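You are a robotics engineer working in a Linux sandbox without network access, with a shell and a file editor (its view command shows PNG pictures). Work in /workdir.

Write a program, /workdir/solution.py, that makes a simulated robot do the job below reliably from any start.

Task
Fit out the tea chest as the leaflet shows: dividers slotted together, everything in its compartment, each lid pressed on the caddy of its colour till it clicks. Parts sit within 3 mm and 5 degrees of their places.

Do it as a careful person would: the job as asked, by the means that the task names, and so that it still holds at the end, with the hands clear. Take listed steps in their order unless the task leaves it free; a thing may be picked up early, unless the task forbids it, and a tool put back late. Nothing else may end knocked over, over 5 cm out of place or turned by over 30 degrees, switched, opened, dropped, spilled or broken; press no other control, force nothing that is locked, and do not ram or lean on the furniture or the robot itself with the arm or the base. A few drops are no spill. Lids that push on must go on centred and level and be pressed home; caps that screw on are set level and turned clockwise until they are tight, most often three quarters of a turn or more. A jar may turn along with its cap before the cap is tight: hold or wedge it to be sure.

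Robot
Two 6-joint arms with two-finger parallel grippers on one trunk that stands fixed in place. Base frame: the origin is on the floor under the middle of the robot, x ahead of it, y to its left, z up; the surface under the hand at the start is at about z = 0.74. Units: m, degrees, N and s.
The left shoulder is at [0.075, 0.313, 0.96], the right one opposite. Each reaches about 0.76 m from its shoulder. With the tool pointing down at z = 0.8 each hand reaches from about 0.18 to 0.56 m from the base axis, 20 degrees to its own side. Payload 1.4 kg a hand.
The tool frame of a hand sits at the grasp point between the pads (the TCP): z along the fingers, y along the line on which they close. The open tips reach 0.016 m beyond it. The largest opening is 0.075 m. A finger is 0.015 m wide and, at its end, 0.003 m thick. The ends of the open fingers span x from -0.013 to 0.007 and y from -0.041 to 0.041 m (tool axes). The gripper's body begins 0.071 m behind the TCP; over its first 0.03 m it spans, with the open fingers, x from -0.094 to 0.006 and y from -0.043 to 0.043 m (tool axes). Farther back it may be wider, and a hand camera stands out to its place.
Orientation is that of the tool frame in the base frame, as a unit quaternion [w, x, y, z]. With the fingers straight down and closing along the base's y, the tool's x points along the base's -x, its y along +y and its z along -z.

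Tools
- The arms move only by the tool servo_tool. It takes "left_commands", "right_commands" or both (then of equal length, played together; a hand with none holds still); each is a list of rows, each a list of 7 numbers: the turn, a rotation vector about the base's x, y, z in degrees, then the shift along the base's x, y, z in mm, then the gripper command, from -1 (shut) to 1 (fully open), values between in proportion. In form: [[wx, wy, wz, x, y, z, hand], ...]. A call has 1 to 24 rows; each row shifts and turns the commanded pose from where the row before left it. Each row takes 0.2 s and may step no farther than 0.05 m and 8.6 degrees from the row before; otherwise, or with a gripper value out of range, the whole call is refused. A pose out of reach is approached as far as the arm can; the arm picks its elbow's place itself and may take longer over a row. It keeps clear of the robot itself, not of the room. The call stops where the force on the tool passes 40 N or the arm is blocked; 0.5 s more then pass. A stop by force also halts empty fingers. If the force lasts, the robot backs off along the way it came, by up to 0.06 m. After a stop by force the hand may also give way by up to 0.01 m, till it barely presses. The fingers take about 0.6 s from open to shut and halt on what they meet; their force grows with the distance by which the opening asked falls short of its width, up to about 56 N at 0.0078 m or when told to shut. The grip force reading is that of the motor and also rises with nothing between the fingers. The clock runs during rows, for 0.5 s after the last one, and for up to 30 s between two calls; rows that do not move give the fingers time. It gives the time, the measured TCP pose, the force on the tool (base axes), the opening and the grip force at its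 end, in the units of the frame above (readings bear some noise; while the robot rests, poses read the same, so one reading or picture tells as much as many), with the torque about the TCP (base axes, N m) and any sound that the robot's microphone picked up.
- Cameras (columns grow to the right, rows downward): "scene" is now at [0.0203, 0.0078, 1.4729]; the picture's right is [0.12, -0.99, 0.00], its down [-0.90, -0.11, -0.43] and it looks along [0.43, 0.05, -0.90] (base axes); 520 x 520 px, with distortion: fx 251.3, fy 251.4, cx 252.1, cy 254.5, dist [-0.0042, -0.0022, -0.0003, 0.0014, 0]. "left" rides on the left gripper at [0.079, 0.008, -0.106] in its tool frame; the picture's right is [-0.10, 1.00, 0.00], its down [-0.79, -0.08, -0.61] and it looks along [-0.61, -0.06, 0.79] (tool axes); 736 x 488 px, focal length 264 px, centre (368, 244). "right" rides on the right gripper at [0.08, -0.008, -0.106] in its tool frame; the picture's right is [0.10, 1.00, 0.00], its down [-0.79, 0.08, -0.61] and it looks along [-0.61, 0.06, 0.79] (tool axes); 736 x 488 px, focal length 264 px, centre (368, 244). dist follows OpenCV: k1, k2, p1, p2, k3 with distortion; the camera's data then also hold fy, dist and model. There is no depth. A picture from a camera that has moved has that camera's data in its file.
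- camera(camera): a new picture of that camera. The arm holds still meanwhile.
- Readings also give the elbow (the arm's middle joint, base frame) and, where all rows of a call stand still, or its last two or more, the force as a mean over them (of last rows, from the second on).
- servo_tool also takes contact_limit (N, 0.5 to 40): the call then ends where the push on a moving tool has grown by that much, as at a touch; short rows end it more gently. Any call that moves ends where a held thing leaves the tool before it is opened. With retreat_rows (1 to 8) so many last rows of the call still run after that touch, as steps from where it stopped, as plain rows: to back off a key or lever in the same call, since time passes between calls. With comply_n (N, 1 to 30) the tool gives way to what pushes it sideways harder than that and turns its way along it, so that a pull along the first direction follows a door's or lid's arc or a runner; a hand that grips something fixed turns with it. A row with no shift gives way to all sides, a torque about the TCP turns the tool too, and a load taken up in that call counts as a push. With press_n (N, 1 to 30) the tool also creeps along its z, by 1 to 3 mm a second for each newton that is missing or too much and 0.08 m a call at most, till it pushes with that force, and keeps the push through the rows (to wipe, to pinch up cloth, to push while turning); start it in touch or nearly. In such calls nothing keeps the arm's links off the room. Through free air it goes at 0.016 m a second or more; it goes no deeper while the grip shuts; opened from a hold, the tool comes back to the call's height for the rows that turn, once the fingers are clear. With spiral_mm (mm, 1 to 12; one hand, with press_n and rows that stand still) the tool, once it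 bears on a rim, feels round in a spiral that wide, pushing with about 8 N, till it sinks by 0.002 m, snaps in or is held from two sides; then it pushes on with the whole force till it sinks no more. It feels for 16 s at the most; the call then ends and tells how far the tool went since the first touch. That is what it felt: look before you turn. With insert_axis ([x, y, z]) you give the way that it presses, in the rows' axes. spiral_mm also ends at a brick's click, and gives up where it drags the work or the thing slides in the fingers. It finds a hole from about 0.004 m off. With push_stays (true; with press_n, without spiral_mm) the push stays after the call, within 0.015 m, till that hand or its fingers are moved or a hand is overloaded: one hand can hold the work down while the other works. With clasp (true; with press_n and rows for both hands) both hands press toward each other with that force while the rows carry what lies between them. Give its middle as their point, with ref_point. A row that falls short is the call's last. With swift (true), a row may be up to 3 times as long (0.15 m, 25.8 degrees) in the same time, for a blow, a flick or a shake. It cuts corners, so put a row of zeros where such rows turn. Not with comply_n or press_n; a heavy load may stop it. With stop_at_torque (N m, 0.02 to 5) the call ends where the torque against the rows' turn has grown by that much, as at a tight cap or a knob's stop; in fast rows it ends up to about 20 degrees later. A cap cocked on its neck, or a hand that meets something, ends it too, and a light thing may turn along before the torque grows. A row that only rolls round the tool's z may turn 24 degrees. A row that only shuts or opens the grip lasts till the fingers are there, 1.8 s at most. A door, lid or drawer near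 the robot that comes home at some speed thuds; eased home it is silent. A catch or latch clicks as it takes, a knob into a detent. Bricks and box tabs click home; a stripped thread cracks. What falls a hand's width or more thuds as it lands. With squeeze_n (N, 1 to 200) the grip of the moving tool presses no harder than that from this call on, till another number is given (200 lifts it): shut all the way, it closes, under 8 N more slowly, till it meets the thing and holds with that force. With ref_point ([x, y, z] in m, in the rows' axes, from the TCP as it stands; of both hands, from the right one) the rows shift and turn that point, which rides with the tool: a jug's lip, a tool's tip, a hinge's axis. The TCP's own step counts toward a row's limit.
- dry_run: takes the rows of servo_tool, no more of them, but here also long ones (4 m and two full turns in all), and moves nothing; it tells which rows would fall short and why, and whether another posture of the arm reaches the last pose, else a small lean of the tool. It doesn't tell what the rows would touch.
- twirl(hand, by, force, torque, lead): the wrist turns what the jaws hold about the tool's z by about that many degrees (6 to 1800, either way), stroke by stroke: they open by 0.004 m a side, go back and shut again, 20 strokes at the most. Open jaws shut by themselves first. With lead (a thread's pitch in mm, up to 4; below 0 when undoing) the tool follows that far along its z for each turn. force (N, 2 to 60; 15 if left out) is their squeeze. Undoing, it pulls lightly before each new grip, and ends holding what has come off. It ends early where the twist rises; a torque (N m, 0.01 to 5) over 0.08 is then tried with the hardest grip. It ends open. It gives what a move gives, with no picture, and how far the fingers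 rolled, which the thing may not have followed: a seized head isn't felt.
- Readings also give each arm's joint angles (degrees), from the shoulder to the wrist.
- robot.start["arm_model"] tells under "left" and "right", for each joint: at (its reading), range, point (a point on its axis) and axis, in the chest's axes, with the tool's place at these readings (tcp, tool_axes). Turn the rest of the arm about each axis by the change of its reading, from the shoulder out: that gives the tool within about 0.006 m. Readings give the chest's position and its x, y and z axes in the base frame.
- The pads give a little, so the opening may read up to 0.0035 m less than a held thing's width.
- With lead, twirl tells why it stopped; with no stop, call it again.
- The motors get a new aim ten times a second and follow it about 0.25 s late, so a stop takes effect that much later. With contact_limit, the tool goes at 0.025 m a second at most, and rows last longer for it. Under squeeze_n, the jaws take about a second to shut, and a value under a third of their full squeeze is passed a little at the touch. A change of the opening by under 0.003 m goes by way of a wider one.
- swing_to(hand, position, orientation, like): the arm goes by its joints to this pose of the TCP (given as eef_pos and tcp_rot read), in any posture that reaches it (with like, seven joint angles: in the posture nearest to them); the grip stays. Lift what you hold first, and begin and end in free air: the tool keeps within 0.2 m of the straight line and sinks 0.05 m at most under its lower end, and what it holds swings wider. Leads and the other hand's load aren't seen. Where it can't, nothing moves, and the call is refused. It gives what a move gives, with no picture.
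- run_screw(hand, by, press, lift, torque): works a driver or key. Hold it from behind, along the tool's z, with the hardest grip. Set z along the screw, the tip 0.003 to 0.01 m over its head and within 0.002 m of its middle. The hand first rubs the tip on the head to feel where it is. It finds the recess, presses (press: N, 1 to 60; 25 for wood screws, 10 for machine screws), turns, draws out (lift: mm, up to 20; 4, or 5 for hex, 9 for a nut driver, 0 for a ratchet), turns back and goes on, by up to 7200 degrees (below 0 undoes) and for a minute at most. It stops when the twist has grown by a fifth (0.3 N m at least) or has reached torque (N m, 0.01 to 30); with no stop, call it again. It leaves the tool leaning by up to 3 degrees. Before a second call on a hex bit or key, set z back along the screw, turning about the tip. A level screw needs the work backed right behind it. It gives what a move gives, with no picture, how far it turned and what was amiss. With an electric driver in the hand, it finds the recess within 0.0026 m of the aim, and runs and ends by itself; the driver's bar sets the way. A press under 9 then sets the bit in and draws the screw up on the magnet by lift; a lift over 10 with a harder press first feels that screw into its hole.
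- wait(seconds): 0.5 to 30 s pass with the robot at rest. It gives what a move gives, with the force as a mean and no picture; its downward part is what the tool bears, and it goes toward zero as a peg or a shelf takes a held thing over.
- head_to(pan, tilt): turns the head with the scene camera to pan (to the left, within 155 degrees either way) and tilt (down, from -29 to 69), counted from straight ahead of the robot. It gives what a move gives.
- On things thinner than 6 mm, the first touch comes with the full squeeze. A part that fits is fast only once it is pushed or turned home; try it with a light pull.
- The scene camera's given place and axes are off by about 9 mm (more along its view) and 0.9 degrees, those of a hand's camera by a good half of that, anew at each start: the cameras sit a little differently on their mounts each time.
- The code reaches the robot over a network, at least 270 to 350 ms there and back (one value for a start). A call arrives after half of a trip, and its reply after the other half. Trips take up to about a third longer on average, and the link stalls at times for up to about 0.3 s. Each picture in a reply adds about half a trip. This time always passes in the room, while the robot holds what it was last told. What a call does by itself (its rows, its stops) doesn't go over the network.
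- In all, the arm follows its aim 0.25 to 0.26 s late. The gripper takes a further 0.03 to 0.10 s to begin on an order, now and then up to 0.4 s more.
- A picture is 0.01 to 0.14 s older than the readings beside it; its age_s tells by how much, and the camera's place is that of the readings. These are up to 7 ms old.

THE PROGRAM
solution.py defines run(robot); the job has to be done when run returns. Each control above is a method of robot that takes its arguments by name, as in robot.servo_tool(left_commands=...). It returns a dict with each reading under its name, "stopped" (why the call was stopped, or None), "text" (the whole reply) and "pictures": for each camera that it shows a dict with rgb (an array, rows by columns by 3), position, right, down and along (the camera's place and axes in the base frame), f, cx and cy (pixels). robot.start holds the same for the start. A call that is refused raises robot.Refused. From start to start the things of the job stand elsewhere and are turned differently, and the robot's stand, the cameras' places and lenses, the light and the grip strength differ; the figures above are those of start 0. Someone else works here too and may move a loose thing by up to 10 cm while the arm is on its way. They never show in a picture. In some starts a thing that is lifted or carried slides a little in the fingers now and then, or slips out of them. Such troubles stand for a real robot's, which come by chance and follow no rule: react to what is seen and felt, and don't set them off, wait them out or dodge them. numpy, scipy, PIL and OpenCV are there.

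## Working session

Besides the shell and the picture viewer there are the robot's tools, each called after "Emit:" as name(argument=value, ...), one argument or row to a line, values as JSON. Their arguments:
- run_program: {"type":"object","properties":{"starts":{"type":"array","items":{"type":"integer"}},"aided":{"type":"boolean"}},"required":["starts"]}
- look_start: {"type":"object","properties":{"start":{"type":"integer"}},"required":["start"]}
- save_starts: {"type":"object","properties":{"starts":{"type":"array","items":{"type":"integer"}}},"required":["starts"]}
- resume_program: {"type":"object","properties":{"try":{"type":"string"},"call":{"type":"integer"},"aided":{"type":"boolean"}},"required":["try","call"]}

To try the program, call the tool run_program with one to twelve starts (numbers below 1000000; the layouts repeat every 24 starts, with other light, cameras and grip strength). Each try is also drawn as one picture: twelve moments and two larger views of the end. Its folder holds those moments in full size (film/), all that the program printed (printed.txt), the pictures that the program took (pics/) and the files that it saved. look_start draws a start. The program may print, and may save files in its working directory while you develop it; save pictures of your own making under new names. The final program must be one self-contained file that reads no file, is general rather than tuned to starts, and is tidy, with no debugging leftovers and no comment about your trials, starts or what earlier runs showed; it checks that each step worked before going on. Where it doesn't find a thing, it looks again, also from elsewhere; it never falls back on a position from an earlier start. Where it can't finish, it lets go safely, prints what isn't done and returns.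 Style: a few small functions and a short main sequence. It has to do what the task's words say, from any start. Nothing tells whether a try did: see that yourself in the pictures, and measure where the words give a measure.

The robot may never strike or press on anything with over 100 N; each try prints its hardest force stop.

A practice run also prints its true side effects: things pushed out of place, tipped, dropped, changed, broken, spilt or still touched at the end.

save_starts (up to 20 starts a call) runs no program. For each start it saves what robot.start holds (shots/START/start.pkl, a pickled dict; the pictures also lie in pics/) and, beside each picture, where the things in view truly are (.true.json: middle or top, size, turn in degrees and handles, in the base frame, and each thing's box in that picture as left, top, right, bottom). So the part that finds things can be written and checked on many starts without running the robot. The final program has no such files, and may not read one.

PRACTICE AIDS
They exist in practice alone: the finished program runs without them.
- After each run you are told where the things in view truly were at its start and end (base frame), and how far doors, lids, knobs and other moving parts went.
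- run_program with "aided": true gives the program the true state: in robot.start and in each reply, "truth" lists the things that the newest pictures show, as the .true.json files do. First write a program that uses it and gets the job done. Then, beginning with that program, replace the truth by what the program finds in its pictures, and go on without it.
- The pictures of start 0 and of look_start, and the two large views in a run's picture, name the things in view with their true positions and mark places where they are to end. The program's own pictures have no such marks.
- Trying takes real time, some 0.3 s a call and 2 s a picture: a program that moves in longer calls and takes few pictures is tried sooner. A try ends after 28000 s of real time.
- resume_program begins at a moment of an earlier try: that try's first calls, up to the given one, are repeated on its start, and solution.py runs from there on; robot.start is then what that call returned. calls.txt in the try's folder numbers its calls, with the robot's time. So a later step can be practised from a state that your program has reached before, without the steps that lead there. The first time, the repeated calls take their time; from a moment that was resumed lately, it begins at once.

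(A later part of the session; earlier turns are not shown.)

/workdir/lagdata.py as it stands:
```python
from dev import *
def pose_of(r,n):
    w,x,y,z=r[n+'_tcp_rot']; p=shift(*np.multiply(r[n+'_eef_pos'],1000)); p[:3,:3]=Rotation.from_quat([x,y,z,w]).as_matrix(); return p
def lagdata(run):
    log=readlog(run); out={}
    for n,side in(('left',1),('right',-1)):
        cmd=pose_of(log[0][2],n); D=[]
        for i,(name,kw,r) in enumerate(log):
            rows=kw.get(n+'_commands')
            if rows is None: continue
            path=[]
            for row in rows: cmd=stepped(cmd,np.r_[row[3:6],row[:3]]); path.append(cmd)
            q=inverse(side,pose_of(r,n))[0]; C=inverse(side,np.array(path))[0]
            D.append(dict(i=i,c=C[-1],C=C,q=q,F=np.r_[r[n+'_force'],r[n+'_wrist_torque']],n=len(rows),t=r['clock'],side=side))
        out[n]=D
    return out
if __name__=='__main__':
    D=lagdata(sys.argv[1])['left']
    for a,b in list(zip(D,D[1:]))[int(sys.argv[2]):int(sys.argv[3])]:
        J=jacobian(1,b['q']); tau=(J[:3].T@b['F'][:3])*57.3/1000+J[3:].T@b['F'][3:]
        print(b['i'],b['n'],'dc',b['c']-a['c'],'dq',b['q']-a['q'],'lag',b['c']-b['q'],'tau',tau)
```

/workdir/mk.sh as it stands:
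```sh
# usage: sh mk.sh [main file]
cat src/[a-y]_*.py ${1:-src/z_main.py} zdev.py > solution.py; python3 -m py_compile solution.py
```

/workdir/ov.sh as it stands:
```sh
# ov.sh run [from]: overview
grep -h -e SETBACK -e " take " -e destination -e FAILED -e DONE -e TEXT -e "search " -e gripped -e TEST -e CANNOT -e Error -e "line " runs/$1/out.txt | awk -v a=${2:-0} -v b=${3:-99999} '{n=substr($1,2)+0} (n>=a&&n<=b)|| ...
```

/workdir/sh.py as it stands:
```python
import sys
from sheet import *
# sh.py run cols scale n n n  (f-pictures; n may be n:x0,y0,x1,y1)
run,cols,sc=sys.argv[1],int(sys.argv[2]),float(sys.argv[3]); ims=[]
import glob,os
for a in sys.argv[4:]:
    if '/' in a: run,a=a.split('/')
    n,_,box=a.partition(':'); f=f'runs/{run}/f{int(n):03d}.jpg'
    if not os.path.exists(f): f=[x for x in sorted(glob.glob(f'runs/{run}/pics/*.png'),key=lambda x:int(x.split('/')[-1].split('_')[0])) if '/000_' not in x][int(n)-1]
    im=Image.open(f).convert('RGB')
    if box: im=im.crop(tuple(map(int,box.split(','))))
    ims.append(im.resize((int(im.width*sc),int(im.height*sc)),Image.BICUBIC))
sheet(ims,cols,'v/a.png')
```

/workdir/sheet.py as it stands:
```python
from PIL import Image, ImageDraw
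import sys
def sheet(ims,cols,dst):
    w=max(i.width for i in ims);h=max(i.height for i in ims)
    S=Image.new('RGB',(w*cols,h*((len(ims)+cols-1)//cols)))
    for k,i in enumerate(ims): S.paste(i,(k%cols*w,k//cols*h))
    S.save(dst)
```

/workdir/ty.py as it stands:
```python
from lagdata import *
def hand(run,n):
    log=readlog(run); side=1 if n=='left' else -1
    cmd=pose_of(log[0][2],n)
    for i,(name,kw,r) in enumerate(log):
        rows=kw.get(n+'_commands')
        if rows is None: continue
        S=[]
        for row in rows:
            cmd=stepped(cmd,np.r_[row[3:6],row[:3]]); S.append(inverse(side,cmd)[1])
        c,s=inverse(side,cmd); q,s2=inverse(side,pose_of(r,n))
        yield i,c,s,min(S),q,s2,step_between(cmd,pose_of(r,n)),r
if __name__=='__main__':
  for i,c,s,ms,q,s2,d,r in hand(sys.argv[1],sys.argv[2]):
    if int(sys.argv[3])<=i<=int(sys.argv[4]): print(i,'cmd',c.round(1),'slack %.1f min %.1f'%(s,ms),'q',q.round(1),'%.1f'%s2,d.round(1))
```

```bash
cd /workdir && sh mk.sh && cp -r src old/src_024 && timeout 100 python3 mock2.py 7 15 | cut -c1-700
```

```text
Setback: no red lid is within reach.
Setback: no purple lid is within reach.
7 [ 514. -117.] wolo:r24(30@-59)>24(34) wosh:r24(24)>24(66) wosh:r39(13)>39(54) wosh:l29(28)>29(17) wosh:l24(36)>24(41) grca:r24(49)>24(27) yeca:r44(21)>44(73) reca:r29(32)>29(55) blca:r19(27)>19(40) puca:r19(50)>19(40) grcl:r29(23)>29(42) yecl:r19(24)>19(27) **reli: blcl:r14(54)>14(31) **puli: pica:l24(26)>24(52),r9(49)>9(32) amja:r34(12)>34(53) whja:l39(16)>39(19) whja:l49(17)>49(51),r5(33)>5(20) amja:l19(40)>19(39) calls 242 pics 135 rows 1803 cpu 9
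Setback: no purple lid is within reach.
15 [ 514. -117.] wolo:r24(30@-59)>24(34) wosh:r24(24)>24(66) wosh:r39(13)>39(54) wosh:l29(28)>29(17) wosh:l24(36)>24(41) grca:r24(36)>24(27) yeca:r24(37)>24(44) reca:r34(29)>34(68) blca:r14(32)>14(29) puca:r71(7)>71(27),r19(56)>19(40) grcl:r29(58)>29(42) yecl:r19(24)>19(27) recl:r19(62)>19(38) blcl:r14(58)>14(29) **puli: pica:l4(37)>4(33),r9(37)>9(32) amja:l4(40)>4(32),r14(46)>14(47) whja:l39(36)>39(19) whja:l24(36)>14(41),r44(45)>44(42),r5(33)>5(20) amja:l49(36)>49(47),l19(45)>19(39) calls 288 pics 150 rows 2209 cpu 13
```

Emit:
run_program(
  starts=[143,148,127,136,137,138,140,141,120,133],
)

```text
start 143: the program ran to its end; ended at 1271 s after 751 calls; force stops 0; side effects: none; picture: runs/024_start143/film.png
truly, at the start (base frame, m): long divider middle [0.488, 0.146, 0.767], turned 0.0 degrees; short divider middle [0.408, 0.188, 0.767], turned 0.0 degrees; short divider middle [0.408, 0.238, 0.767], turned 0.0 degrees; short divider middle [0.408, 0.288, 0.767], turned 0.0 degrees; short divider middle [0.408, 0.338, 0.767], turned 0.0 degrees; green tea caddy middle [0.395, -0.521, 0.775], turned 129.0 degrees; yellow tea caddy middle [0.496, -0.487, 0.778], turned 47.0 degrees; red tea caddy middle [0.6, -0.467, 0.778], turned -90.0 degrees; blue tea caddy middle [0.316, -0.487, 0.775], turned 98.0 degrees; purple tea caddy middle [0.586, -0.574, 0.77], turned 152.0 degrees; honey jar middle [0.634, 0.35, 0.777], turned 45.0 degrees; creamer jar middle [0.495, 0.452, 0.769], turned -52.0 degrees; pink sugar carton middle [0.626, 0.239, 0.777], turned -52.0 degrees; creamer jar middle [0.517, 0.355, 0.777], turned 99.0 degrees; honey jar middle [0.734, 0.269, 0.769], turned 36.0 degrees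; green caddy lid middle [0.759, -0.404, 0.748], turned -5.0 degrees
truly, at the end (base frame, m): long divider middle [0.512, -0.067, 0.767], turned -90.0 degrees; short divider middle [0.513, -0.151, 0.767], turned 0.0 degrees; short divider middle [0.513, 0.017, 0.767], turned 0.0 degrees; short divider middle [0.513, -0.039, 0.767], turned 0.0 degrees; short divider middle [0.513, -0.095, 0.767], turned 0.0 degrees; green tea caddy middle [0.542, 0.046, 0.778], turned -128.0 degrees; yellow tea caddy middle [0.541, -0.012, 0.778], turned 109.0 degrees; red tea caddy middle [0.54, -0.067, 0.778], turned -29.0 degrees; blue tea caddy middle [0.541, -0.122, 0.778], turned -105.0 degrees; purple tea caddy middle [0.54, -0.179, 0.778], turned -136.0 degrees; honey jar middle [0.484, -0.179, 0.777], turned -24.0 degrees; creamer jar middle [0.484, -0.011, 0.777], turned -96.0 degrees; pink sugar carton middle [0.485, -0.068, 0.777], turned -90.0 degrees; creamer jar middle [0.485, -0.124, 0.777], turned 88.0 degrees; honey jar middle [0.485, 0.044, 0.777], turned 6.0 degrees; green caddy lid middle [0.542, 0.046, 0.806], turned 102.0 degrees

start 148: the program ran to its end; ended at 1205 s after 741 calls; force stops 0; side effects: none; picture: runs/024_start148/film.png
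truly, at the start (base frame, m): long divider middle [0.488, 0.146, 0.767], turned 0.0 degrees; short divider middle [0.408, 0.188, 0.767], turned 0.0 degrees; short divider middle [0.408, 0.238, 0.767], turned 0.0 degrees; short divider middle [0.408, 0.288, 0.767], turned 0.0 degrees; short divider middle [0.408, 0.338, 0.767], turned 0.0 degrees; green tea caddy middle [0.691, -0.224, 0.77], turned 119.0 degrees; yellow tea caddy middle [0.454, -0.443, 0.778], turned -63.0 degrees; red tea caddy middle [0.577, -0.522, 0.775], turned -5.0 degrees; blue tea caddy middle [0.6, -0.297, 0.778], turned -90.0 degrees; purple tea caddy middle [0.314, -0.291, 0.774], turned -30.0 degrees; honey jar middle [0.639, 0.252, 0.777], turned 25.0 degrees; creamer jar middle [0.614, 0.352, 0.777], turned -128.0 degrees; pink sugar carton middle [0.531, 0.3, 0.777], turned 116.0 degrees; creamer jar middle [0.462, 0.433, 0.769], turned -130.0 degrees; honey jar middle [0.685, 0.473, 0.769], turned -117.0 degrees; green caddy lid middle [0.778, -0.393, 0.748], turned -116.0 degrees
truly, at the end (base frame, m): long divider middle [0.514, -0.067, 0.767], turned -90.0 degrees; short divider middle [0.514, -0.151, 0.767], turned 0.0 degrees; short divider middle [0.514, 0.017, 0.767], turned 0.0 degrees; short divider middle [0.514, -0.095, 0.767], turned 0.0 degrees; short divider middle [0.514, -0.039, 0.767], turned 0.0 degrees; green tea caddy middle [0.543, 0.044, 0.778], turned 153.0 degrees; yellow tea caddy middle [0.541, -0.011, 0.778], turned 7.0 degrees; red tea caddy middle [0.54, -0.068, 0.778], turned 73.0 degrees; blue tea caddy middle [0.542, -0.124, 0.778], turned -44.0 degrees; purple tea caddy middle [0.543, -0.179, 0.778], turned -69.0 degrees; honey jar middle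 [0.486, -0.179, 0.777], turned -36.0 degrees; creamer jar middle [0.486, -0.012, 0.777], turned -175.0 degrees; pink sugar carton middle [0.485, -0.066, 0.777], turned 90.0 degrees; creamer jar middle [0.485, -0.123, 0.777], turned -168.0 degrees; honey jar middle [0.486, 0.045, 0.777], turned -167.0 degrees; green caddy lid middle [0.543, 0.044, 0.806], turned -58.0 degrees

start 127: the program ran to its end; ended at 1233 s after 756 calls; force stops 1, the hardest at 40 N; side effects: none; picture: runs/024_start127/film.png
truly, at the start (base frame, m): long divider middle [0.488, 0.096, 0.767], turned 0.0 degrees; short divider middle [0.408, 0.138, 0.767], turned 0.0 degrees; short divider middle [0.408, 0.188, 0.767], turned 0.0 degrees; short divider middle [0.408, 0.238, 0.767], turned 0.0 degrees; short divider middle [0.408, 0.288, 0.767], turned 0.0 degrees; green tea caddy middle [0.514, -0.583, 0.77], turned 131.0 degrees; yellow tea caddy middle [0.632, -0.62, 0.77], turned -179.0 degrees; red tea caddy middle [0.6, -0.517, 0.778], turned -90.0 degrees; blue tea caddy middle [0.6, -0.347, 0.778], turned -90.0 degrees; purple tea caddy middle [0.528, -0.389, 0.778], turned -90.0 degrees; honey jar middle [0.579, 0.237, 0.777], turned -135.0 degrees; creamer jar middle [0.736, 0.349, 0.769], turned -68.0 degrees; pink sugar carton middle [0.608, 0.382, 0.769], turned -117.0 degrees; creamer jar middle [0.695, 0.255, 0.769], turned 111.0 degrees; honey jar middle [0.309, 0.272, 0.769], turned -10.0 degrees; green caddy lid middle [0.29, -0.433, 0.748], turned -89.0 degrees
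truly, at the end (base frame, m): long divider middle [0.513, -0.117, 0.767], turned 90.0 degrees; short divider middle [0.513, -0.201, 0.767], turned 0.0 degrees; short divider middle [0.513, -0.145, 0.767], turned 0.0 degrees; short divider middle [0.513, -0.033, 0.767], turned 0.0 degrees; short divider middle [0.513, -0.089, 0.767], turned 0.0 degrees; green tea caddy middle [0.543, -0.006, 0.778], turned -172.0 degrees; yellow tea caddy middle [0.54, -0.062, 0.778], turned -100.0 degrees; red tea caddy middle [0.54, -0.118, 0.778], turned -16.0 degrees; blue tea caddy middle [0.54, -0.172, 0.778], turned -33.0 degrees; purple tea caddy middle [0.542, -0.228, 0.778], turned -30.0 degrees; honey jar middle [0.486, -0.004, 0.777], turned -157.0 degrees; creamer jar middle [0.484, -0.059, 0.777], turned -22.0 degrees; pink sugar carton middle [0.485, -0.117, 0.777], turned -179.0 degrees; creamer jar middle [0.486, -0.173, 0.777], turned 73.0 degrees; honey jar middle [0.484, -0.229, 0.777], turned -39.0 degrees; green caddy lid middle [0.543, -0.006, 0.806], turned 17.0 degrees
Setback: the right arm fell short: stopped in row 5 (right hand): the force on the tool passed its limit at 40 N (the readings are from after the stop); the commanded pose is now the measured one.
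Setback: something holds the left hand up.

start 136: the program ran to its end; ended at 1223 s after 761 calls; force stops 0; side effects: none; picture: runs/024_start136/film.png
truly, at the start (base frame, m): long divider middle [0.488, 0.246, 0.767], turned 0.0 degrees; short divider middle [0.408, 0.288, 0.767], turned 0.0 degrees; short divider middle [0.408, 0.338, 0.767], turned 0.0 degrees; short divider middle [0.408, 0.388, 0.767], turned 0.0 degrees; short divider middle [0.408, 0.438, 0.767], turned 0.0 degrees; green tea caddy middle [0.6, -0.282, 0.778], turned -90.0 degrees; yellow tea caddy middle [0.658, -0.45, 0.77], turned -63.0 degrees; red tea caddy middle [0.552, -0.403, 0.778], turned 93.0 degrees; blue tea caddy middle [0.6, -0.197, 0.778], turned -90.0 degrees; purple tea caddy middle [0.381, -0.353, 0.778], turned 71.0 degrees; pink sugar carton middle [0.689, 0.325, 0.769], turned 30.0 degrees; creamer jar middle [0.599, 0.317, 0.777], turned 61.0 degrees; honey jar middle [0.43, 0.54, 0.769], turned 127.0 degrees; green caddy lid middle [0.467, -0.411, 0.755], turned -132.0 degrees; yellow caddy lid middle [0.363, 0.076, 0.748], turned -66.0 degrees; red caddy lid middle [0.448, -0.197, 0.756], turned 180.0 degrees
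truly, at the end (base frame, m): long divider middle [0.512, 0.033, 0.767], turned -90.0 degrees; short divider middle [0.513, -0.051, 0.767], turned 0.0 degrees; short divider middle [0.513, 0.005, 0.767], turned 0.0 degrees; short divider middle [0.513, 0.061, 0.767], turned 0.0 degrees; short divider middle [0.513, 0.117, 0.767], turned 0.0 degrees; green tea caddy middle [0.542, 0.143, 0.778], turned -36.0 degrees; yellow tea caddy middle [0.541, 0.088, 0.778], turned -1.0 degrees; red tea caddy middle [0.541, 0.033, 0.778], turned 154.0 degrees; blue tea caddy middle [0.541, -0.022, 0.778], turned -52.0 degrees; purple tea caddy middle [0.539, -0.079, 0.778], turned 128.0 degrees; honey jar middle [0.484, 0.146, 0.777], turned 62.0 degrees; creamer jar middle [0.485, 0.09, 0.777], turned -62.0 degrees; pink sugar carton middle [0.485, 0.034, 0.777], turned 0.0 degrees; creamer jar middle [0.485, -0.024, 0.777], turned 8.0 degrees; honey jar middle [0.483, -0.079, 0.777], turned 83.0 degrees; green caddy lid middle [0.542, 0.143, 0.806], turned -21.0 degrees
Setback: the purple lid is not where it was.

start 137: the program ran to its end; ended at 1091 s after 662 calls; force stops 0; side effects: none; picture: runs/024_start137/film.png
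truly, at the start (base frame, m): long divider middle [0.488, 0.146, 0.767], turned 0.0 degrees; short divider middle [0.408, 0.188, 0.767], turned 0.0 degrees; short divider middle [0.408, 0.238, 0.767], turned 0.0 degrees; short divider middle [0.408, 0.288, 0.767], turned 0.0 degrees; short divider middle [0.408, 0.338, 0.767], turned 0.0 degrees; green tea caddy middle [0.607, -0.617, 0.77], turned -6.0 degrees; yellow tea caddy middle [0.543, -0.497, 0.778], turned 172.0 degrees; red tea caddy middle [0.614, -0.547, 0.763], turned -179.0 degrees; blue tea caddy middle [0.62, -0.42, 0.778], turned 24.0 degrees; purple tea caddy middle [0.523, -0.432, 0.778], turned -8.0 degrees; honey jar middle [0.562, 0.343, 0.777], turned -156.0 degrees; creamer jar middle [0.691, 0.254, 0.769], turned -169.0 degrees; pink sugar carton middle [0.715, 0.36, 0.769], turned -130.0 degrees; creamer jar middle [0.517, 0.469, 0.769], turned -74.0 degrees; honey jar middle [0.609, 0.447, 0.769], turned -28.0 degrees; green caddy lid middle [0.452, -0.498, 0.756], turned -176.0 degrees
truly, at the end (base frame, m): long divider middle [0.517, -0.065, 0.767], turned -90.0 degrees; short divider middle [0.517, -0.15, 0.767], turned 0.0 degrees; short divider middle [0.517, 0.019, 0.767], turned 0.0 degrees; short divider middle [0.517, -0.038, 0.767], turned 0.0 degrees; short divider middle [0.517, -0.094, 0.767], turned 0.0 degrees; green tea caddy middle [0.545, 0.047, 0.778], turned 79.0 degrees; yellow tea caddy middle [0.545, -0.009, 0.778], turned -117.0 degrees; red tea caddy middle [0.543, -0.066, 0.778], turned -58.0 degrees; blue tea caddy middle [0.543, -0.122, 0.778], turned 89.0 degrees; purple tea caddy middle [0.545, -0.176, 0.778], turned 48.0 degrees; honey jar middle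 [0.488, -0.177, 0.777], turned 153.0 degrees; creamer jar middle [0.488, -0.008, 0.777], turned 142.0 degrees; pink sugar carton middle [0.49, -0.065, 0.777], turned 89.0 degrees; creamer jar middle [0.488, -0.12, 0.777], turned 145.0 degrees; honey jar middle [0.489, 0.047, 0.777], turned -68.0 degrees; green caddy lid middle [0.545, 0.047, 0.806], turned -120.0 degrees

start 138: the program ran to its end; ended at 1150 s after 681 calls; force stops 0; side effects: none; picture: runs/024_start138/film.png
truly, at the start (base frame, m): long divider middle [0.488, 0.146, 0.767], turned 0.0 degrees; short divider middle [0.408, 0.188, 0.767], turned 0.0 degrees; short divider middle [0.408, 0.238, 0.767], turned 0.0 degrees; short divider middle [0.408, 0.288, 0.767], turned 0.0 degrees; short divider middle [0.408, 0.338, 0.767], turned 0.0 degrees; green tea caddy middle [0.534, -0.496, 0.778], turned -78.0 degrees; yellow tea caddy middle [0.31, -0.355, 0.77], turned 78.0 degrees; red tea caddy middle [0.653, -0.562, 0.77], turned -179.0 degrees; blue tea caddy middle [0.679, -0.456, 0.77], turned 118.0 degrees; purple tea caddy middle [0.352, -0.527, 0.774], turned 37.0 degrees; honey jar middle [0.726, 0.18, 0.769], turned 18.0 degrees; creamer jar middle [0.724, 0.343, 0.769], turned 148.0 degrees; pink sugar carton middle [0.492, 0.454, 0.769], turned -46.0 degrees; creamer jar middle [0.58, 0.246, 0.777], turned -178.0 degrees; green caddy lid middle [0.448, -0.467, 0.756], turned 180.0 degrees; yellow caddy lid middle [0.36, -0.168, 0.748], turned 34.0 degrees
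truly, at the end (base frame, m): long divider middle [0.514, -0.067, 0.767], turned -90.0 degrees; short divider middle [0.515, -0.151, 0.767], turned 0.0 degrees; short divider middle [0.514, 0.017, 0.767], turned 1.0 degrees; short divider middle [0.515, -0.095, 0.767], turned 1.0 degrees; short divider middle [0.514, -0.039, 0.767], turned 1.0 degrees; green tea caddy middle [0.542, 0.045, 0.778], turned -8.0 degrees; yellow tea caddy middle [0.543, -0.012, 0.778], turned 166.0 degrees; red tea caddy middle [0.544, -0.066, 0.778], turned -120.0 degrees; blue tea caddy middle [0.543, -0.122, 0.778], turned 178.0 degrees; purple tea caddy middle [0.543, -0.177, 0.778], turned 126.0 degrees; honey jar middle [0.485, 0.045, 0.777], turned -4.0 degrees; creamer jar middle [0.485, -0.012, 0.777], turned 96.0 degrees; pink sugar carton middle [0.486, -0.068, 0.777], turned -90.0 degrees; creamer jar middle [0.487, -0.123, 0.777], turned 137.0 degrees; honey jar middle [0.486, -0.18, 0.777], turned -104.0 degrees; green caddy lid middle [0.542, 0.045, 0.806], turned -119.0 degrees

start 140: the program ran to its end; ended at 1973 s after 1105 calls; force stops 0; side effects: none; picture: runs/024_start140/film.png
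truly, at the start (base frame, m): long divider middle [0.538, 0.196, 0.767], turned 0.0 degrees; short divider middle [0.458, 0.238, 0.767], turned 0.0 degrees; short divider middle [0.458, 0.288, 0.767], turned 0.0 degrees; short divider middle [0.458, 0.338, 0.767], turned 0.0 degrees; short divider middle [0.458, 0.388, 0.767], turned 0.0 degrees; green tea caddy middle [0.366, -0.355, 0.775], turned 164.0 degrees; yellow tea caddy middle [0.432, -0.453, 0.778], turned -78.0 degrees; red tea caddy middle [0.681, -0.431, 0.778], turned -150.0 degrees; blue tea caddy middle [0.76, -0.323, 0.77], turned -70.0 degrees; purple tea caddy middle [0.578, -0.289, 0.778], turned -90.0 degrees; honey jar middle [0.581, 0.274, 0.777], turned 89.0 degrees; creamer jar middle [0.771, 0.297, 0.769], turned -65.0 degrees; pink sugar carton middle [0.454, 0.484, 0.769], turned 4.0 degrees; creamer jar middle [0.63, 0.499, 0.769], turned -64.0 degrees; honey jar middle [0.732, 0.438, 0.769], turned -4.0 degrees; green caddy lid middle [0.567, -0.394, 0.756], turned -98.0 degrees
truly, at the end (base frame, m): long divider middle [0.563, -0.017, 0.767], turned -90.0 degrees; short divider middle [0.563, 0.012, 0.767], turned 0.0 degrees; short divider middle [0.564, -0.045, 0.767], turned 0.0 degrees; short divider middle [0.564, -0.101, 0.767], turned 0.0 degrees; short divider middle [0.563, 0.067, 0.767], turned 0.0 degrees; green tea caddy middle [0.591, 0.093, 0.778], turned -74.0 degrees; yellow tea caddy middle [0.591, 0.041, 0.778], turned -35.0 degrees; red tea caddy middle [0.589, -0.015, 0.778], turned -93.0 degrees; blue tea caddy middle [0.59, -0.073, 0.778], turned 127.0 degrees; purple tea caddy middle [0.591, -0.128, 0.778], turned -55.0 degrees; honey jar middle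 [0.536, -0.13, 0.777], turned 47.0 degrees; creamer jar middle [0.535, 0.039, 0.777], turned -171.0 degrees; pink sugar carton middle [0.535, -0.018, 0.777], turned 0.0 degrees; creamer jar middle [0.537, -0.073, 0.777], turned -122.0 degrees; honey jar middle [0.534, 0.096, 0.777], turned -56.0 degrees; green caddy lid middle [0.591, 0.093, 0.806], turned -91.0 degrees
Setback: the red caddy is not where it was.
Setback: the right arm did not get where it was sent.
Setback: the blue caddy is not where it was.
Setback: the blue caddy is not where it was.
Setback: the blue caddy is not where it was.
Setback: the blue caddy is not where it was.
Setback: the blue caddy is not where it was.
Setback: something holds the right hand up.
Setback: the blue caddy has caught on an edge.
Setback: the blue caddy has caught on an edge.
Setback: the blue caddy has slipped out.
Setback: the green lid is not where it was.
Setback: the white jar was missed.

start 141: the program ran to its end; ended at 1232 s after 761 calls; force stops 0; side effects: none; picture: runs/024_start141/film.png
truly, at the start (base frame, m): long divider middle [0.488, 0.246, 0.767], turned 0.0 degrees; short divider middle [0.408, 0.288, 0.767], turned 0.0 degrees; short divider middle [0.408, 0.338, 0.767], turned 0.0 degrees; short divider middle [0.408, 0.388, 0.767], turned 0.0 degrees; short divider middle [0.408, 0.438, 0.767], turned 0.0 degrees; green tea caddy middle [0.301, -0.322, 0.77], turned 51.0 degrees; yellow tea caddy middle [0.558, -0.362, 0.778], turned -78.0 degrees; red tea caddy middle [0.451, -0.473, 0.77], turned -84.0 degrees; blue tea caddy middle [0.665, -0.359, 0.774], turned 135.0 degrees; purple tea caddy middle [0.602, -0.465, 0.77], turned -92.0 degrees; honey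 jar middle [0.528, 0.317, 0.777], turned 61.0 degrees; creamer jar middle [0.403, 0.558, 0.769], turned -127.0 degrees; pink sugar carton middle [0.735, 0.537, 0.769], turned -179.0 degrees; creamer jar middle [0.701, 0.445, 0.769], turned -162.0 degrees; honey jar middle [0.515, 0.465, 0.777], turned -60.0 degrees; green caddy lid middle [0.448, -0.367, 0.756], turned 180.0 degrees
truly, at the end (base frame, m): long divider middle [0.514, 0.033, 0.767], turned -90.0 degrees; short divider middle [0.514, -0.051, 0.767], turned 0.0 degrees; short divider middle [0.514, 0.006, 0.767], turned 0.0 degrees; short divider middle [0.514, 0.061, 0.767], turned 0.0 degrees; short divider middle [0.514, 0.117, 0.767], turned 0.0 degrees; green tea caddy middle [0.541, 0.145, 0.778], turned 115.0 degrees; yellow tea caddy middle [0.542, 0.09, 0.778], turned -31.0 degrees; red tea caddy middle [0.543, 0.034, 0.778], turned -26.0 degrees; blue tea caddy middle [0.544, -0.022, 0.778], turned 172.0 degrees; purple tea caddy middle [0.542, -0.078, 0.778], turned -31.0 degrees; honey jar middle [0.485, 0.144, 0.777], turned 87.0 degrees; creamer jar middle [0.487, -0.022, 0.777], turned -171.0 degrees; pink sugar carton middle [0.486, 0.033, 0.777], turned -180.0 degrees; creamer jar middle [0.486, 0.089, 0.777], turned 134.0 degrees; honey jar middle [0.486, -0.078, 0.777], turned -123.0 degrees; green caddy lid middle [0.541, 0.145, 0.806], turned -50.0 degrees

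start 120: the program ran to its end; ended at 1275 s after 758 calls; force stops 0; side effects: none; picture: runs/024_start120/film.png
truly, at the start (base frame, m): long divider middle [0.488, 0.246, 0.767], turned 0.0 degrees; short divider middle [0.408, 0.288, 0.767], turned 0.0 degrees; short divider middle [0.408, 0.338, 0.767], turned 0.0 degrees; short divider middle [0.408, 0.388, 0.767], turned 0.0 degrees; short divider middle [0.408, 0.438, 0.767], turned 0.0 degrees; green tea caddy middle [0.598, -0.463, 0.77], turned -98.0 degrees; yellow tea caddy middle [0.489, -0.365, 0.778], turned -10.0 degrees; red tea caddy middle [0.619, -0.389, 0.778], turned -2.0 degrees; blue tea caddy middle [0.777, -0.388, 0.77], turned -66.0 degrees; purple tea caddy middle [0.528, -0.239, 0.778], turned -90.0 degrees; honey jar middle [0.736, 0.432, 0.769], turned -40.0 degrees; creamer jar middle [0.404, 0.542, 0.769], turned -80.0 degrees; pink sugar carton middle [0.528, 0.323, 0.777], turned -145.0 degrees; creamer jar middle [0.703, 0.258, 0.769], turned -47.0 degrees; honey jar middle [0.585, 0.536, 0.769], turned 177.0 degrees; green caddy lid middle [0.352, -0.421, 0.753], turned -90.0 degrees
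truly, at the end (base frame, m): long divider middle [0.513, 0.033, 0.767], turned -90.0 degrees; short divider middle [0.513, -0.051, 0.767], turned 0.0 degrees; short divider middle [0.513, 0.005, 0.767], turned 0.0 degrees; short divider middle [0.514, 0.061, 0.767], turned 0.0 degrees; short divider middle [0.514, 0.117, 0.767], turned 0.0 degrees; green tea caddy middle [0.543, 0.144, 0.778], turned -18.0 degrees; yellow tea caddy middle [0.541, 0.089, 0.778], turned 41.0 degrees; red tea caddy middle [0.542, 0.032, 0.778], turned 50.0 degrees; blue tea caddy middle [0.541, -0.023, 0.778], turned -17.0 degrees; purple tea caddy middle [0.543, -0.079, 0.778], turned -53.0 degrees; honey jar middle [0.485, 0.146, 0.777], turned -93.0 degrees; creamer jar middle [0.485, -0.022, 0.777], turned -135.0 degrees; pink sugar carton middle [0.485, 0.033, 0.777], turned -180.0 degrees; creamer jar middle [0.484, 0.09, 0.777], turned -86.0 degrees; honey jar middle [0.485, -0.079, 0.777], turned 100.0 degrees; green caddy lid middle [0.543, 0.144, 0.806], turned 19.0 degrees

start 133: the program ran to its end; ended at 1195 s after 737 calls; force stops 0; side effects: none; picture: runs/024_start133/film.png
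truly, at the start (base frame, m): long divider middle [0.488, 0.146, 0.767], turned 0.0 degrees; short divider middle [0.408, 0.188, 0.767], turned 0.0 degrees; short divider middle [0.408, 0.238, 0.767], turned 0.0 degrees; short divider middle [0.408, 0.288, 0.767], turned 0.0 degrees; short divider middle [0.408, 0.338, 0.767], turned 0.0 degrees; green tea caddy middle [0.302, -0.438, 0.77], turned -97.0 degrees; yellow tea caddy middle [0.666, -0.474, 0.774], turned 153.0 degrees; red tea caddy middle [0.532, -0.525, 0.774], turned 81.0 degrees; blue tea caddy middle [0.6, -0.297, 0.778], turned -90.0 degrees; purple tea caddy middle [0.528, -0.339, 0.778], turned -90.0 degrees; honey jar middle [0.679, 0.266, 0.769], turned -91.0 degrees; creamer jar middle [0.547, 0.464, 0.769], turned 136.0 degrees; pink sugar carton middle [0.636, 0.401, 0.773], turned -82.0 degrees; creamer jar middle [0.38, 0.442, 0.769], turned -58.0 degrees; honey jar middle [0.595, 0.31, 0.777], turned 83.0 degrees; green caddy lid middle [0.448, -0.467, 0.756], turned 180.0 degrees
truly, at the end (base frame, m): long divider middle [0.513, -0.065, 0.767], turned 90.0 degrees; short divider middle [0.513, -0.15, 0.767], turned 0.0 degrees; short divider middle [0.513, 0.018, 0.767], turned 0.0 degrees; short divider middle [0.513, -0.094, 0.767], turned 0.0 degrees; short divider middle [0.514, -0.038, 0.767], turned 0.0 degrees; green tea caddy middle [0.543, 0.046, 0.778], turned -3.0 degrees; yellow tea caddy middle [0.542, -0.01, 0.778], turned -129.0 degrees; red tea caddy middle [0.541, -0.065, 0.778], turned 167.0 degrees; blue tea caddy middle [0.541, -0.122, 0.778], turned -49.0 degrees; purple tea caddy middle [0.54, -0.177, 0.778], turned -44.0 degrees; honey jar middle [0.486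, 0.047, 0.777], turned -131.0 degrees; creamer jar middle [0.486, -0.008, 0.777], turned 90.0 degrees; pink sugar carton middle [0.485, -0.066, 0.777], turned -90.0 degrees; creamer jar middle [0.486, -0.123, 0.777], turned -87.0 degrees; honey jar middle [0.485, -0.178, 0.777], turned 9.0 degrees; green caddy lid middle [0.543, 0.046, 0.806], turned -117.0 degrees
Setback: the yellow caddy has slipped out.
Setback: the purple lid is not where it was.
Setback: the white jar has slipped out.
```

```bash
cd /workdir; for s in 143 148 127 136 137 138 140 141 120 133; do echo -n "$s snaps $(grep -c snap runs/024_start$s/out.txt) pops $(grep -c 'pop' runs/024_start$s/out.txt) thuds $(grep -c thud runs/024_start$s/out.txt): "; grep -h FINAL runs/024_start$s/out.txt | tail -10 | awk -F'[][]' '{split($4,a," "); printf "%.1f ", sqrt(a[1]*a[1]+a[2]*a[2])}'; echo; done; grep -h FINAL runs/024_start140/out.txt | tail -10 | cut -c18-90;  W=120 sh ov.sh 024_start140 200 720
```

```text
143 snaps 5 pops 0 thuds 0: 0.8 1.0 0.7 0.6 0.4 0.6 0.9 1.1 1.5 0.9 
148 snaps 5 pops 0 thuds 0: 0.5 1.7 1.8 0.6 1.3 2.2 0.9 0.5 1.0 0.7 
127 snaps 5 pops 0 thuds 0: 2.3 0.8 1.3 2.1 1.1 0.2 1.0 0.9 1.7 1.1 
136 snaps 5 pops 0 thuds 0: 2.4 1.0 0.8 0.7 1.8 0.8 2.0 1.0 0.5 1.2 
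137 snaps 5 pops 0 thuds 0: 0.6 1.1 1.9 1.5 0.9 0.9 0.9 2.3 1.5 0.7 
138 snaps 5 pops 0 thuds 0: 0.8 1.9 1.3 0.8 1.8 0.4 0.9 0.6 1.5 1.3 
140 snaps 5 pops 0 thuds 0: 2.1 1.6 2.4 1.5 1.1 0.9 0.5 1.2 0.5 0.5 
141 snaps 5 pops 0 thuds 0: 0.7 0.4 1.4 1.6 0.6 0.6 1.2 0.9 0.5 1.7 
120 snaps 5 pops 0 thuds 0: 1.7 0.9 1.8 0.6 1.7 0.5 0.2 0.4 1.1 0.5 
133 snaps 5 pops 0 thuds 0: 1.1 0.1 0.5 0.3 0.7 0.4 0.4 1.2 1.2 0.9 
 FINAL green closed caddy at y = 112 mm [  0.54  -1.99  -0.07   0.     0.
 FINAL yellow closed caddy at y = 56 mm [ -0.34   1.6    0.03  -0.     0.
 FINAL red closed caddy at y = 0 mm [-1.92  1.37 -0.04  0.01  0.01 43.39]
 FINAL blue closed caddy at y = -56 mm [-1.46 -0.08 -0.01  0.    0.01 34.
 FINAL purple closed caddy at y = -112 mm [-0.9   0.69 -0.04 -0.01  0.02 
 FINAL pink carton at y = 0 mm [-0.43 -0.83 -0.01  0.01  0.01 -0.12]
 FINAL amber jar at y = -112 mm [ 0.52 -0.14 -0.1  -0.    0.01 37.1 ]
 FINAL white jar at y = -56 mm [  1.17   0.14   0.01   0.02   0.   -44.61
 FINAL white jar at y = 56 mm [ -0.12   0.44   0.06  -0.    -0.01 -45.4 ]
 FINAL amber jar at y = 112 mm [ -0.46   0.23  -0.06  -0.     0.   -37.6 
[213] DONE wood short divider at y = 84 mm 1 0
[216] take green caddy right 14 tilt 24 20 at [389 -348 745 0 -14 3]
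[222] gripped green caddy 44 [0 0 -0 -0 0 0]
[222] destination False [440 54 740 0 0 40 ] tilt 20 margin 33
[232] take green caddy left 5 tilt 29 30 at [446 55 739 0 0 43]
[236] gripped green caddy 44 [-0 -0 -2 0 0 0]
[236] destination True [602 103 747 0 -0 -38] tilt 29 margin 43
[252] DONE green caddy at y = 112 mm 2 0
[255] take yellow caddy right 15 tilt 19 20 at [447 -447 746 0 0 -11]
[259] gripped yellow caddy 43 [-0 -0 -1 0 0 0]
[259] destination False [439 55 740 -0 -0 40 ] tilt 19 margin 33
[267] take yellow caddy left 6 tilt 29 30 at [439 52 739 0 0 42]
[271] gripped yellow caddy 44 [-0 -1 0 0 -0 -0]
[271] destination True [602 48 747 0 -0 -48 ] tilt 30 margin 23
[288] DONE yellow caddy at y = 56 mm 2 2
[291] SETBACK the red caddy is not where it was
[303] search red caddy [697 -425 747 -0 0 -22]
[306] take red caddy right 22 tilt 48 50 at [699 -424 738 -0 1 -21 ]
[308] SETBACK the right arm did not get where it was sent
[311] take red caddy right 23 tilt 54 55 at [703 -424 746 -0 0 -9]
[321] gripped red caddy 43 [-1 0 -4 -0 0 0]
[321] destination False [440 120 740 0 -0 50 ] tilt 54 margin 67
[332] take red caddy left 10 tilt 34 35 at [439 117 739 0 0 51]
[336] gripped red caddy 44 [0 0 -0 0 0 0]
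[336] destination True [604 -6 747 0 -0 -41] tilt 34 margin 20
[355] DONE red caddy at y = 0 mm 4 1
[359] SETBACK the blue caddy is not where it was
[373] search blue caddy [782 -317 740 -0 0 6]
[375] SETBACK the blue caddy is not where it was
[392] search blue caddy [778 -314 740 -0 0 10]
[394] SETBACK the blue caddy is not where it was
[410] search blue caddy [776 -314 739 0 0 8 ]
[413] take blue caddy right 34 tilt 68 70 at [780 -314 721 0 1 11]
[415] SETBACK the blue caddy is not where it was
[431] search blue caddy [778 -313 739 -0 0 -7]
[433] SETBACK the blue caddy is not where it was
[448] search blue caddy [776 -312 737 0 0 15]
[451] take blue caddy right 36 tilt 69 70 at [787 -315 737 -0 0 17]
[456] gripped blue caddy 42 [0 -0 -3 -0 0 -0]
[456] destination False [440 55 740 -0 0 40 ] tilt 69 margin 33
[466] take blue caddy right 9 tilt 34 35 at [441 56 739 -0 0 37 ]
[470] gripped blue caddy 44 [-0 0 -0 -0 -0 -0]
[470] destination True [605 -62 746 0 -0 44] tilt 35 margin 18
[479] SETBACK something holds the right hand up
[481] destination True [617 -58 749 0 -0 28] tilt 35 margin 15
[491] SETBACK the blue caddy has caught on an edge
[492] destination False [451 125 740 -0 -0 40 ] tilt 35 margin 45
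[499] take blue caddy right 15 tilt 39 40 at [455 124 740 -0 0 39]
[503] gripped blue caddy 44 [-0 0 -1 -0 0 -0]
[503] destination True [616 -58 749 0 -0 46] tilt 39 margin 23
[513] SETBACK the blue caddy has caught on an edge
[513] FAILED blue caddy at y = -56 mm 10 False
[522] take purple caddy right 10 tilt 34 35 at [593 -281 746 -0 0 -4]
[526] gripped purple caddy 44 [-0 -1 -2 0 0 -0]
[526] destination True [621 -113 754 0 -1 38] tilt 36 margin 28
[545] DONE purple caddy at y = -112 mm 1 1
[547] take blue caddy right 12 tilt 34 35 at [456 59 738 -0 0 2]
[553] gripped blue caddy 44 [0 0 -0 0 -0 -0]
[553] destination True [608 -62 746 0 -0 37] tilt 35 margin 22
[554] TEXT stopped in row 10 (right hand): the held thing left the tool; the commanded pose is now the measured one
[554] SETBACK the blue caddy has slipped out
[565] search blue caddy [350 -18 764 87 25 2]
[567] take blue caddy left 26 tilt 10 95 at [353 -17 766 88 20 7]
[571] gripped blue caddy 44 [1 0 -0 -0 0 0]
[571] destination False [457 146 763 90 52 -90] tilt 5 margin 28
[578] take blue caddy left 26 tilt 6 85 at [461 145 768 93 47 -86]
[584] gripped blue caddy 44 [-0 0 -1 0 -0 0]
[584] destination False [469 70 763 23 -87 23] tilt 5 margin 35
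[591] take blue caddy left 24 tilt 46 45 at [476 66 767 22 -88 23]
[598] gripped blue caddy 43 [1 -1 2 -0 -0 -0]
[598] destination True [608 -62 746 0 -0 -62] tilt 44 margin 15
[613] DONE blue caddy at y = -56 mm 14 0
[617] take green lid right 14 tilt 13 20 at [558 -382 726 0 6 -8]
[619] SETBACK the green lid is not where it was
[630] search green lid [586 -385 745 -0 0 -5]
[633] take green lid right 15 tilt 24 25 at [587 -386 745 -0 0 -3]
[639] gripped green lid 46 [0 -0 2 0 -0 0]
[639] destination False [441 55 740 0 -0 40 ] tilt 25 margin 50
[647] take green lid left 5 tilt 29 30 at [441 50 739 0 0 37]
[651] gripped green lid 47 [-0 0 0 -0 -0 0]
[651] destination True [603 105 796 -0 -0 -50] tilt 30 margin 38
[660] TEXT heard: snap
[672] DONE green closed caddy at y = 112 mm 3 1
[674] take yellow lid left 10 tilt 44 35 at [389 -230 743 0 -11 2]
[680] gripped yellow lid 47 [0 -0 0 0 0 0]
[680] destination True [604 49 798 0 -0 -49 ] tilt 34 margin 38
[689] TEXT heard: snap
[696] DONE yellow closed caddy at y = 56 mm 1 0
[699] take red lid right 12 tilt 39 40 at [420 -121 739 -0 0 -7]
[703] gripped red lid 47 [-0 0 -0 -0 -0 0]
[703] destination True [604 -7 797 0 0 36] tilt 40 margin 22
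[715] TEXT heard: snap
```

```bash
cd /workdir && grep -h -e calib -e "error " -e fingers -e "scene chest" runs/024_start140/out.txt | sed -E "s/  +/ /g" | cut -c1-220;  awk '{n=substr($1,2)+0} (n>=289&&n<=291)||(n>=304&&n<=321)' runs/024_start140/out.txt | grep -v -e TRUTH -e survey| sed -E "s/  +/ /g; s/\[ /[/g" | cut -c1-130; grep -h "sight blue caddy" runs/024_start140/out.txt | head -8 | sed -E "s/  +/ /g" | cut -c1-120
```

```text
[3 p1 t4] scene chest [555.79 -10.73 727.33 0.63 0.75 -0.42] 0.98
[5 p2 t10] fingers left [-4.9 1.18 3.19 -0.57 -0.27 -0.09] 0.96
[5 p2 t10] calib left 1.00 355.17 0.93 1.00 misfit 0.04
[7 p3 t13] fingers left [-4.95 1.15 3.05 -0.61 -0.25 -0.1 ] 0.96
[7 p3 t13] calib left 0.93 329.19 0.94 0.99 misfit 0.28
[9 p4 t16] fingers left [-4.76 1.2 3.1 -0.58 -0.33 -0.1 ] 0.99
[9 p4 t16] calib left 1.00 340.01 0.98 1.00 misfit 0.50
[11 p5 t20] fingers left [-5.4 1.07 3.2 -0.61 -0.08 -0.15] 0.92
[11 p5 t20] calib left 0.93 343.39 0.86 0.87 misfit 0.46
[13 p6 t23] fingers left [-4.84 1.12 3.24 -0.6 -0.29 -0.09] 0.95
[13 p6 t23] calib left 1.00 343.94 0.94 1.00 misfit 0.45
[15 p7 t26] fingers left [-4.98 1.17 3.25 -0.56 -0.26 -0.15] 0.96
[15 p7 t26] calib left 1.00 314.43 0.99 1.00 misfit 0.48
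[15 p7 t26] error left [ 0.01 -0.13 -0.11 1.2 0.39 -2.98 0.14 0.12 -0.06 -0.15 0.07 0. -0.04 -0. -0.92 0.09 -0.64 -0. ] [ 2.36 5. -1.77] [556.91 -13.49 740. 0. 0. -0.2 ]
[18 p8 t37] fingers right [ 2.72 -3.84 -0.87 -0.61 -0.27 -0.34] 0.95
[18 p8 t37] calib right 0.97 324.01 0.99 1.00 misfit 0.45
[20 p9 t40] fingers right [ 2.46 -3.84 -0.82 -0.62 -0.2 -0.4 ] 0.92
[20 p9 t40] calib right 0.87 323.47 0.99 0.98 misfit 0.46
[22 p10 t44] fingers right [ 2.39 -3.86 -0.81 -0.62 -0.17 -0.41] 0.99
[22 p10 t44] calib right 1.00 352.23 0.92 1.00 misfit 0.45
[24 p11 t47] fingers right [ 2.8 -3.87 -0.78 -0.62 -0.3 -0.33] 0.96
[24 p11 t47] calib right 0.93 290.11 0.98 0.97 misfit 0.43
[26 p12 t49] fingers right [ 2.42 -3.83 -0.9 -0.62 -0.18 -0.41] 0.97
[26 p12 t49] calib right 0.97 303.37 0.97 1.00 misfit 0.42
[28 p13 t53] fingers right [ 2.34 -3.71 -0.92 -0.57 -0.15 -0.4 ] 0.97
[28 p13 t53] calib right 0.93 317.47 0.79 0.92 misfit 0.42
[28 p13 t53] error right [ 0.31 -0.28 -0.65 -6.56 -1.39 0.84 0.26 0.07 0.09 0.07 -0.12 -0. -15.07 -0.19 0.2 -0.16 -0.5 0. ] [-3.78 -2.06 -1.67] [576.38 -7.16 740. 0. 0. 0.55]
[289 p94 t515] move left 22 miss [-2.03 -2.43 4.61 0.25 -0.59 -0.32] F [0.9, -0.1, 0.5]
[290 p94 t520] move right 18 miss [-4.63 1.66 -8.04 0.28 1.79 0.5 ] F [12.1, -1.9, 0.3]
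[291 p95 t520] sight red caddy [-12.44 3.55 -4.11 0.01 -0.41 -1.74] q 0.17 0.00 shown 1.00 [0.48 0.38 0.46 0.35 0.32 2.91]
[291 p95 t520] SETBACK the red caddy is not where it was
[305 p100 t557] move right 17 miss [-1.78 2.31 -14.81 0.36 1.74 0.37] F [14.8, -2.7, -0.5]
[306 p101 t557] sight red caddy [1.46 1.33 -8.13 0.3 1.11 0.41] q 0.89 0.78 shown 1.00 [0.36 0.33 0.35 0.17 0.18 2.06]
[306 p101 t557] take red caddy right 22.26 tilt 48.45 50.00 at [699.43 -424.04 738.96 -0.37 1.54 -21.6 ]
[308 p101 t560] move right 2 miss [3.7 -0.6 28.37 -0.62 -3.44 -0.31] F [-15.7, 3.8, 0.3]
[308 p101 t560] SETBACK the right arm did not get where it was sent
[308 p101 t560] PLAN [('red caddy', 'left', inf), ('red caddy', 'right', 23.6)]
[310 p101 t564] move right 4 miss [-4.42 -1.55 -20.31 1.11 2.65 0.31] F [2.9, -1.3, -0.7]
[311 p102 t564] sight red caddy [3.93 -0.62 7.21 -0.12 -0.9 -2.09] q 0.87 0.75 shown 1.00 [0.36 0.33 0.33 0.18 0.18 2.46]
[311 p102 t564] take red caddy right 23.52 tilt 54.47 55.00 at [703.36 -424.66 746.17 -0.21 0.67 -9.37]
[312 p102 t566] move right 3 miss [-4.69 1.32 -0.2 -0.3 0.3 -0.23] F [-11.2, 0.7, -0.5]
[313 p103 t566] sight red caddy [-3.37 0.83 -0.48 0.11 -0.01 0.56] q 0.81 0.74 shown 0.97 [0.35 0.33 0.33 0.17 0.17 1.77]
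[314 p103 t568] nudge [4.68 0.6 5.98 -0.24 -0.98 -0.3 ]
[315 p103 t569] nudge [4.96 1.28 6.86 0.13 -1.01 0.2 ]
[316 p103 t570] nudge [0.39 0.15 0.57 0.12 -0.13 0.06]
[317 p103 t572] move right 4 miss [-2.76 -0.34 -7.36 -0.13 0.93 -0.18] F [-2.0, 0.6, 1.1]
[318 p103 t573] nudge [-1.71 -0.13 -6.71 -0.07 0.54 -0.13]
[319 p103 t574] nudge [-1.23 -0.04 -5.36 -0.1 0.44 -0.02]
[320 p103 t575] nudge [-0.22 -0.37 -3.93 -0.14 0.04 -0.16]
[321 p103 t576] gripped red caddy 43.90 [-1.89 0.14 -4.26 -0.04 0.54 0.13]
[321 p103 t576] destination False [440.12 120.99 740. 0. -0. 50. ] tilt 54.54 margin 67.63
[359 p110 t648] sight blue caddy [ 7.19 -1.11 1.17 0.23 -0.51 0.08] q 0.16 0.00 shown 0.62 [1.61 0.95 0.84 0.38 0.39 3.9
[375 p116 t688] sight blue caddy [-7.32 4.56 -2.3 0.41 -0.46 0.32] q 0.31 0.05 shown 0.18 [4.35 1.97 1.76 0.4 0.41 3.33]
[394 p123 t729] sight blue caddy [-5.87 5.16 2.54 0.05 -0.49 0.71] q 0.15 0.01 shown 0.51 [1.53 0.69 0.71 0.38 0.37 3.48
[413 p130 t773] sight blue caddy [ 3.68 -0.38 -17.76 0.13 0.97 2.33] q 0.92 0.87 shown 0.56 [0.48 0.33 0.36 0.22 0.21 1.
[415 p131 t775] sight blue caddy [ 3.38 -2.28 -4.05 -0.11 -1.62 -0.1 ] q 0.26 0.17 shown 0.94 [0.64 0.36 0.34 0.29 0.38 
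[433 p138 t817] sight blue caddy [ 0.6 3.02 -0.31 0.13 -0.43 0.58] q 0.13 0.00 shown 0.68 [1.25 0.75 0.83 0.39 0.41 3.5 
[451 p145 t856] sight blue caddy [10.85 -2.2 -0.71 -0.09 -0.65 2.2 ] q 0.92 0.86 shown 0.50 [0.56 0.34 0.37 0.27 0.2 1.8
[453 p146 t859] sight blue caddy [-1.18 -1.79 -2.46 -0.13 0.24 -2.08] q 0.86 0.87 shown 0.92 [0.37 0.32 0.33 0.17 0.28 2
```

```bash
cd /workdir && python3 sh.py 024_start140 4 1.0 95:220,60,520,360 110:220,60,520,360 116:220,60,520,360 123:220,60,520,360 130:220,60,520,360 131:220,60,520,360 138:220,60,520,360 145:220,60,520,360; for k in 290 358 374 393 412 414 432 450 452; do python3 ty.py 024_start140 right $k $k; done
```

```text
290 cmd [-10.7  70.   34.6  38.1  91.4  -0.8] slack 8.5 min 6.3 q [-10.8  69.8  35.4  38.7  91.2  -1. ] 9.2 [-5.3  0.6 -4.3  0.3  1.3  0.2]
358 cmd [-2.6 74.9 32.3 15.1 84.1 -3.8] slack 6.7 min 5.7 q [-2.7 73.3 34.3 14.5 84.  -4.1] 8.3 [-1.7 -0.5  5.7 -0.2 -0.2  0.1]
374 cmd [-5.  74.1 34.9  9.1 74.7 -7.2] slack 8.8 min 5.9 q [-5.3 73.5 35.4  8.3 74.9 -7.7] 9.2 [ 1.4 -4.7  6.1 -0.6 -0.9 -0.2]
393 cmd [-4.2 73.1 35.  15.6 76.6 -7.7] slack 8.8 min 7.7 q [-4.2 72.5 35.3 15.6 77.  -7.9] 9.1 [ 0.4 -0.6  5.5 -0.3 -0.4 -0.2]
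412 cmd [-2.4 75.5 30.5 16.3 85.8 -3.2] slack 5.5 min 5.5 q [-2.5 76.  31.7 15.8 85.9 -3.5] 6.3 [ -3.4  -1.7 -13.4  -0.2   1.2  -0. ]
414 cmd [-4.1 77.8 43.1 -3.9 80.4 -4.7] slack 16.8 min 8.7 q [-3.8 77.1 45.3 -4.3 81.  -4.5] 19.4 [-5.5  2.5 -7.1 -0.1  1.2 -0.3]
432 cmd [-3.7 75.2 31.  15.2 79.3 -6.5] slack 5.8 min 4.8 q [-3.9 75.8 31.8 15.2 79.4 -6.7] 6.4 [ -3.7  -2.2 -13.   -0.1   1.4  -0. ]
450 cmd [-3.6 73.4 34.4 14.4 80.1 -5.9] slack 8.3 min 8.3 q [-3.7 71.8 36.3 13.7 80.  -6.2] 10.0 [-1.3 -1.4  7.1 -0.2 -0.4  0.1]
452 cmd [-4.  80.9 37.5 -1.7 80.9 -4.6] slack 11.1 min 9.9 q [-4.  80.2 38.9 -2.6 80.5 -5. ] 12.3 [-0.9  1.6  0.4 -0.2 -0.2  0.6]
```

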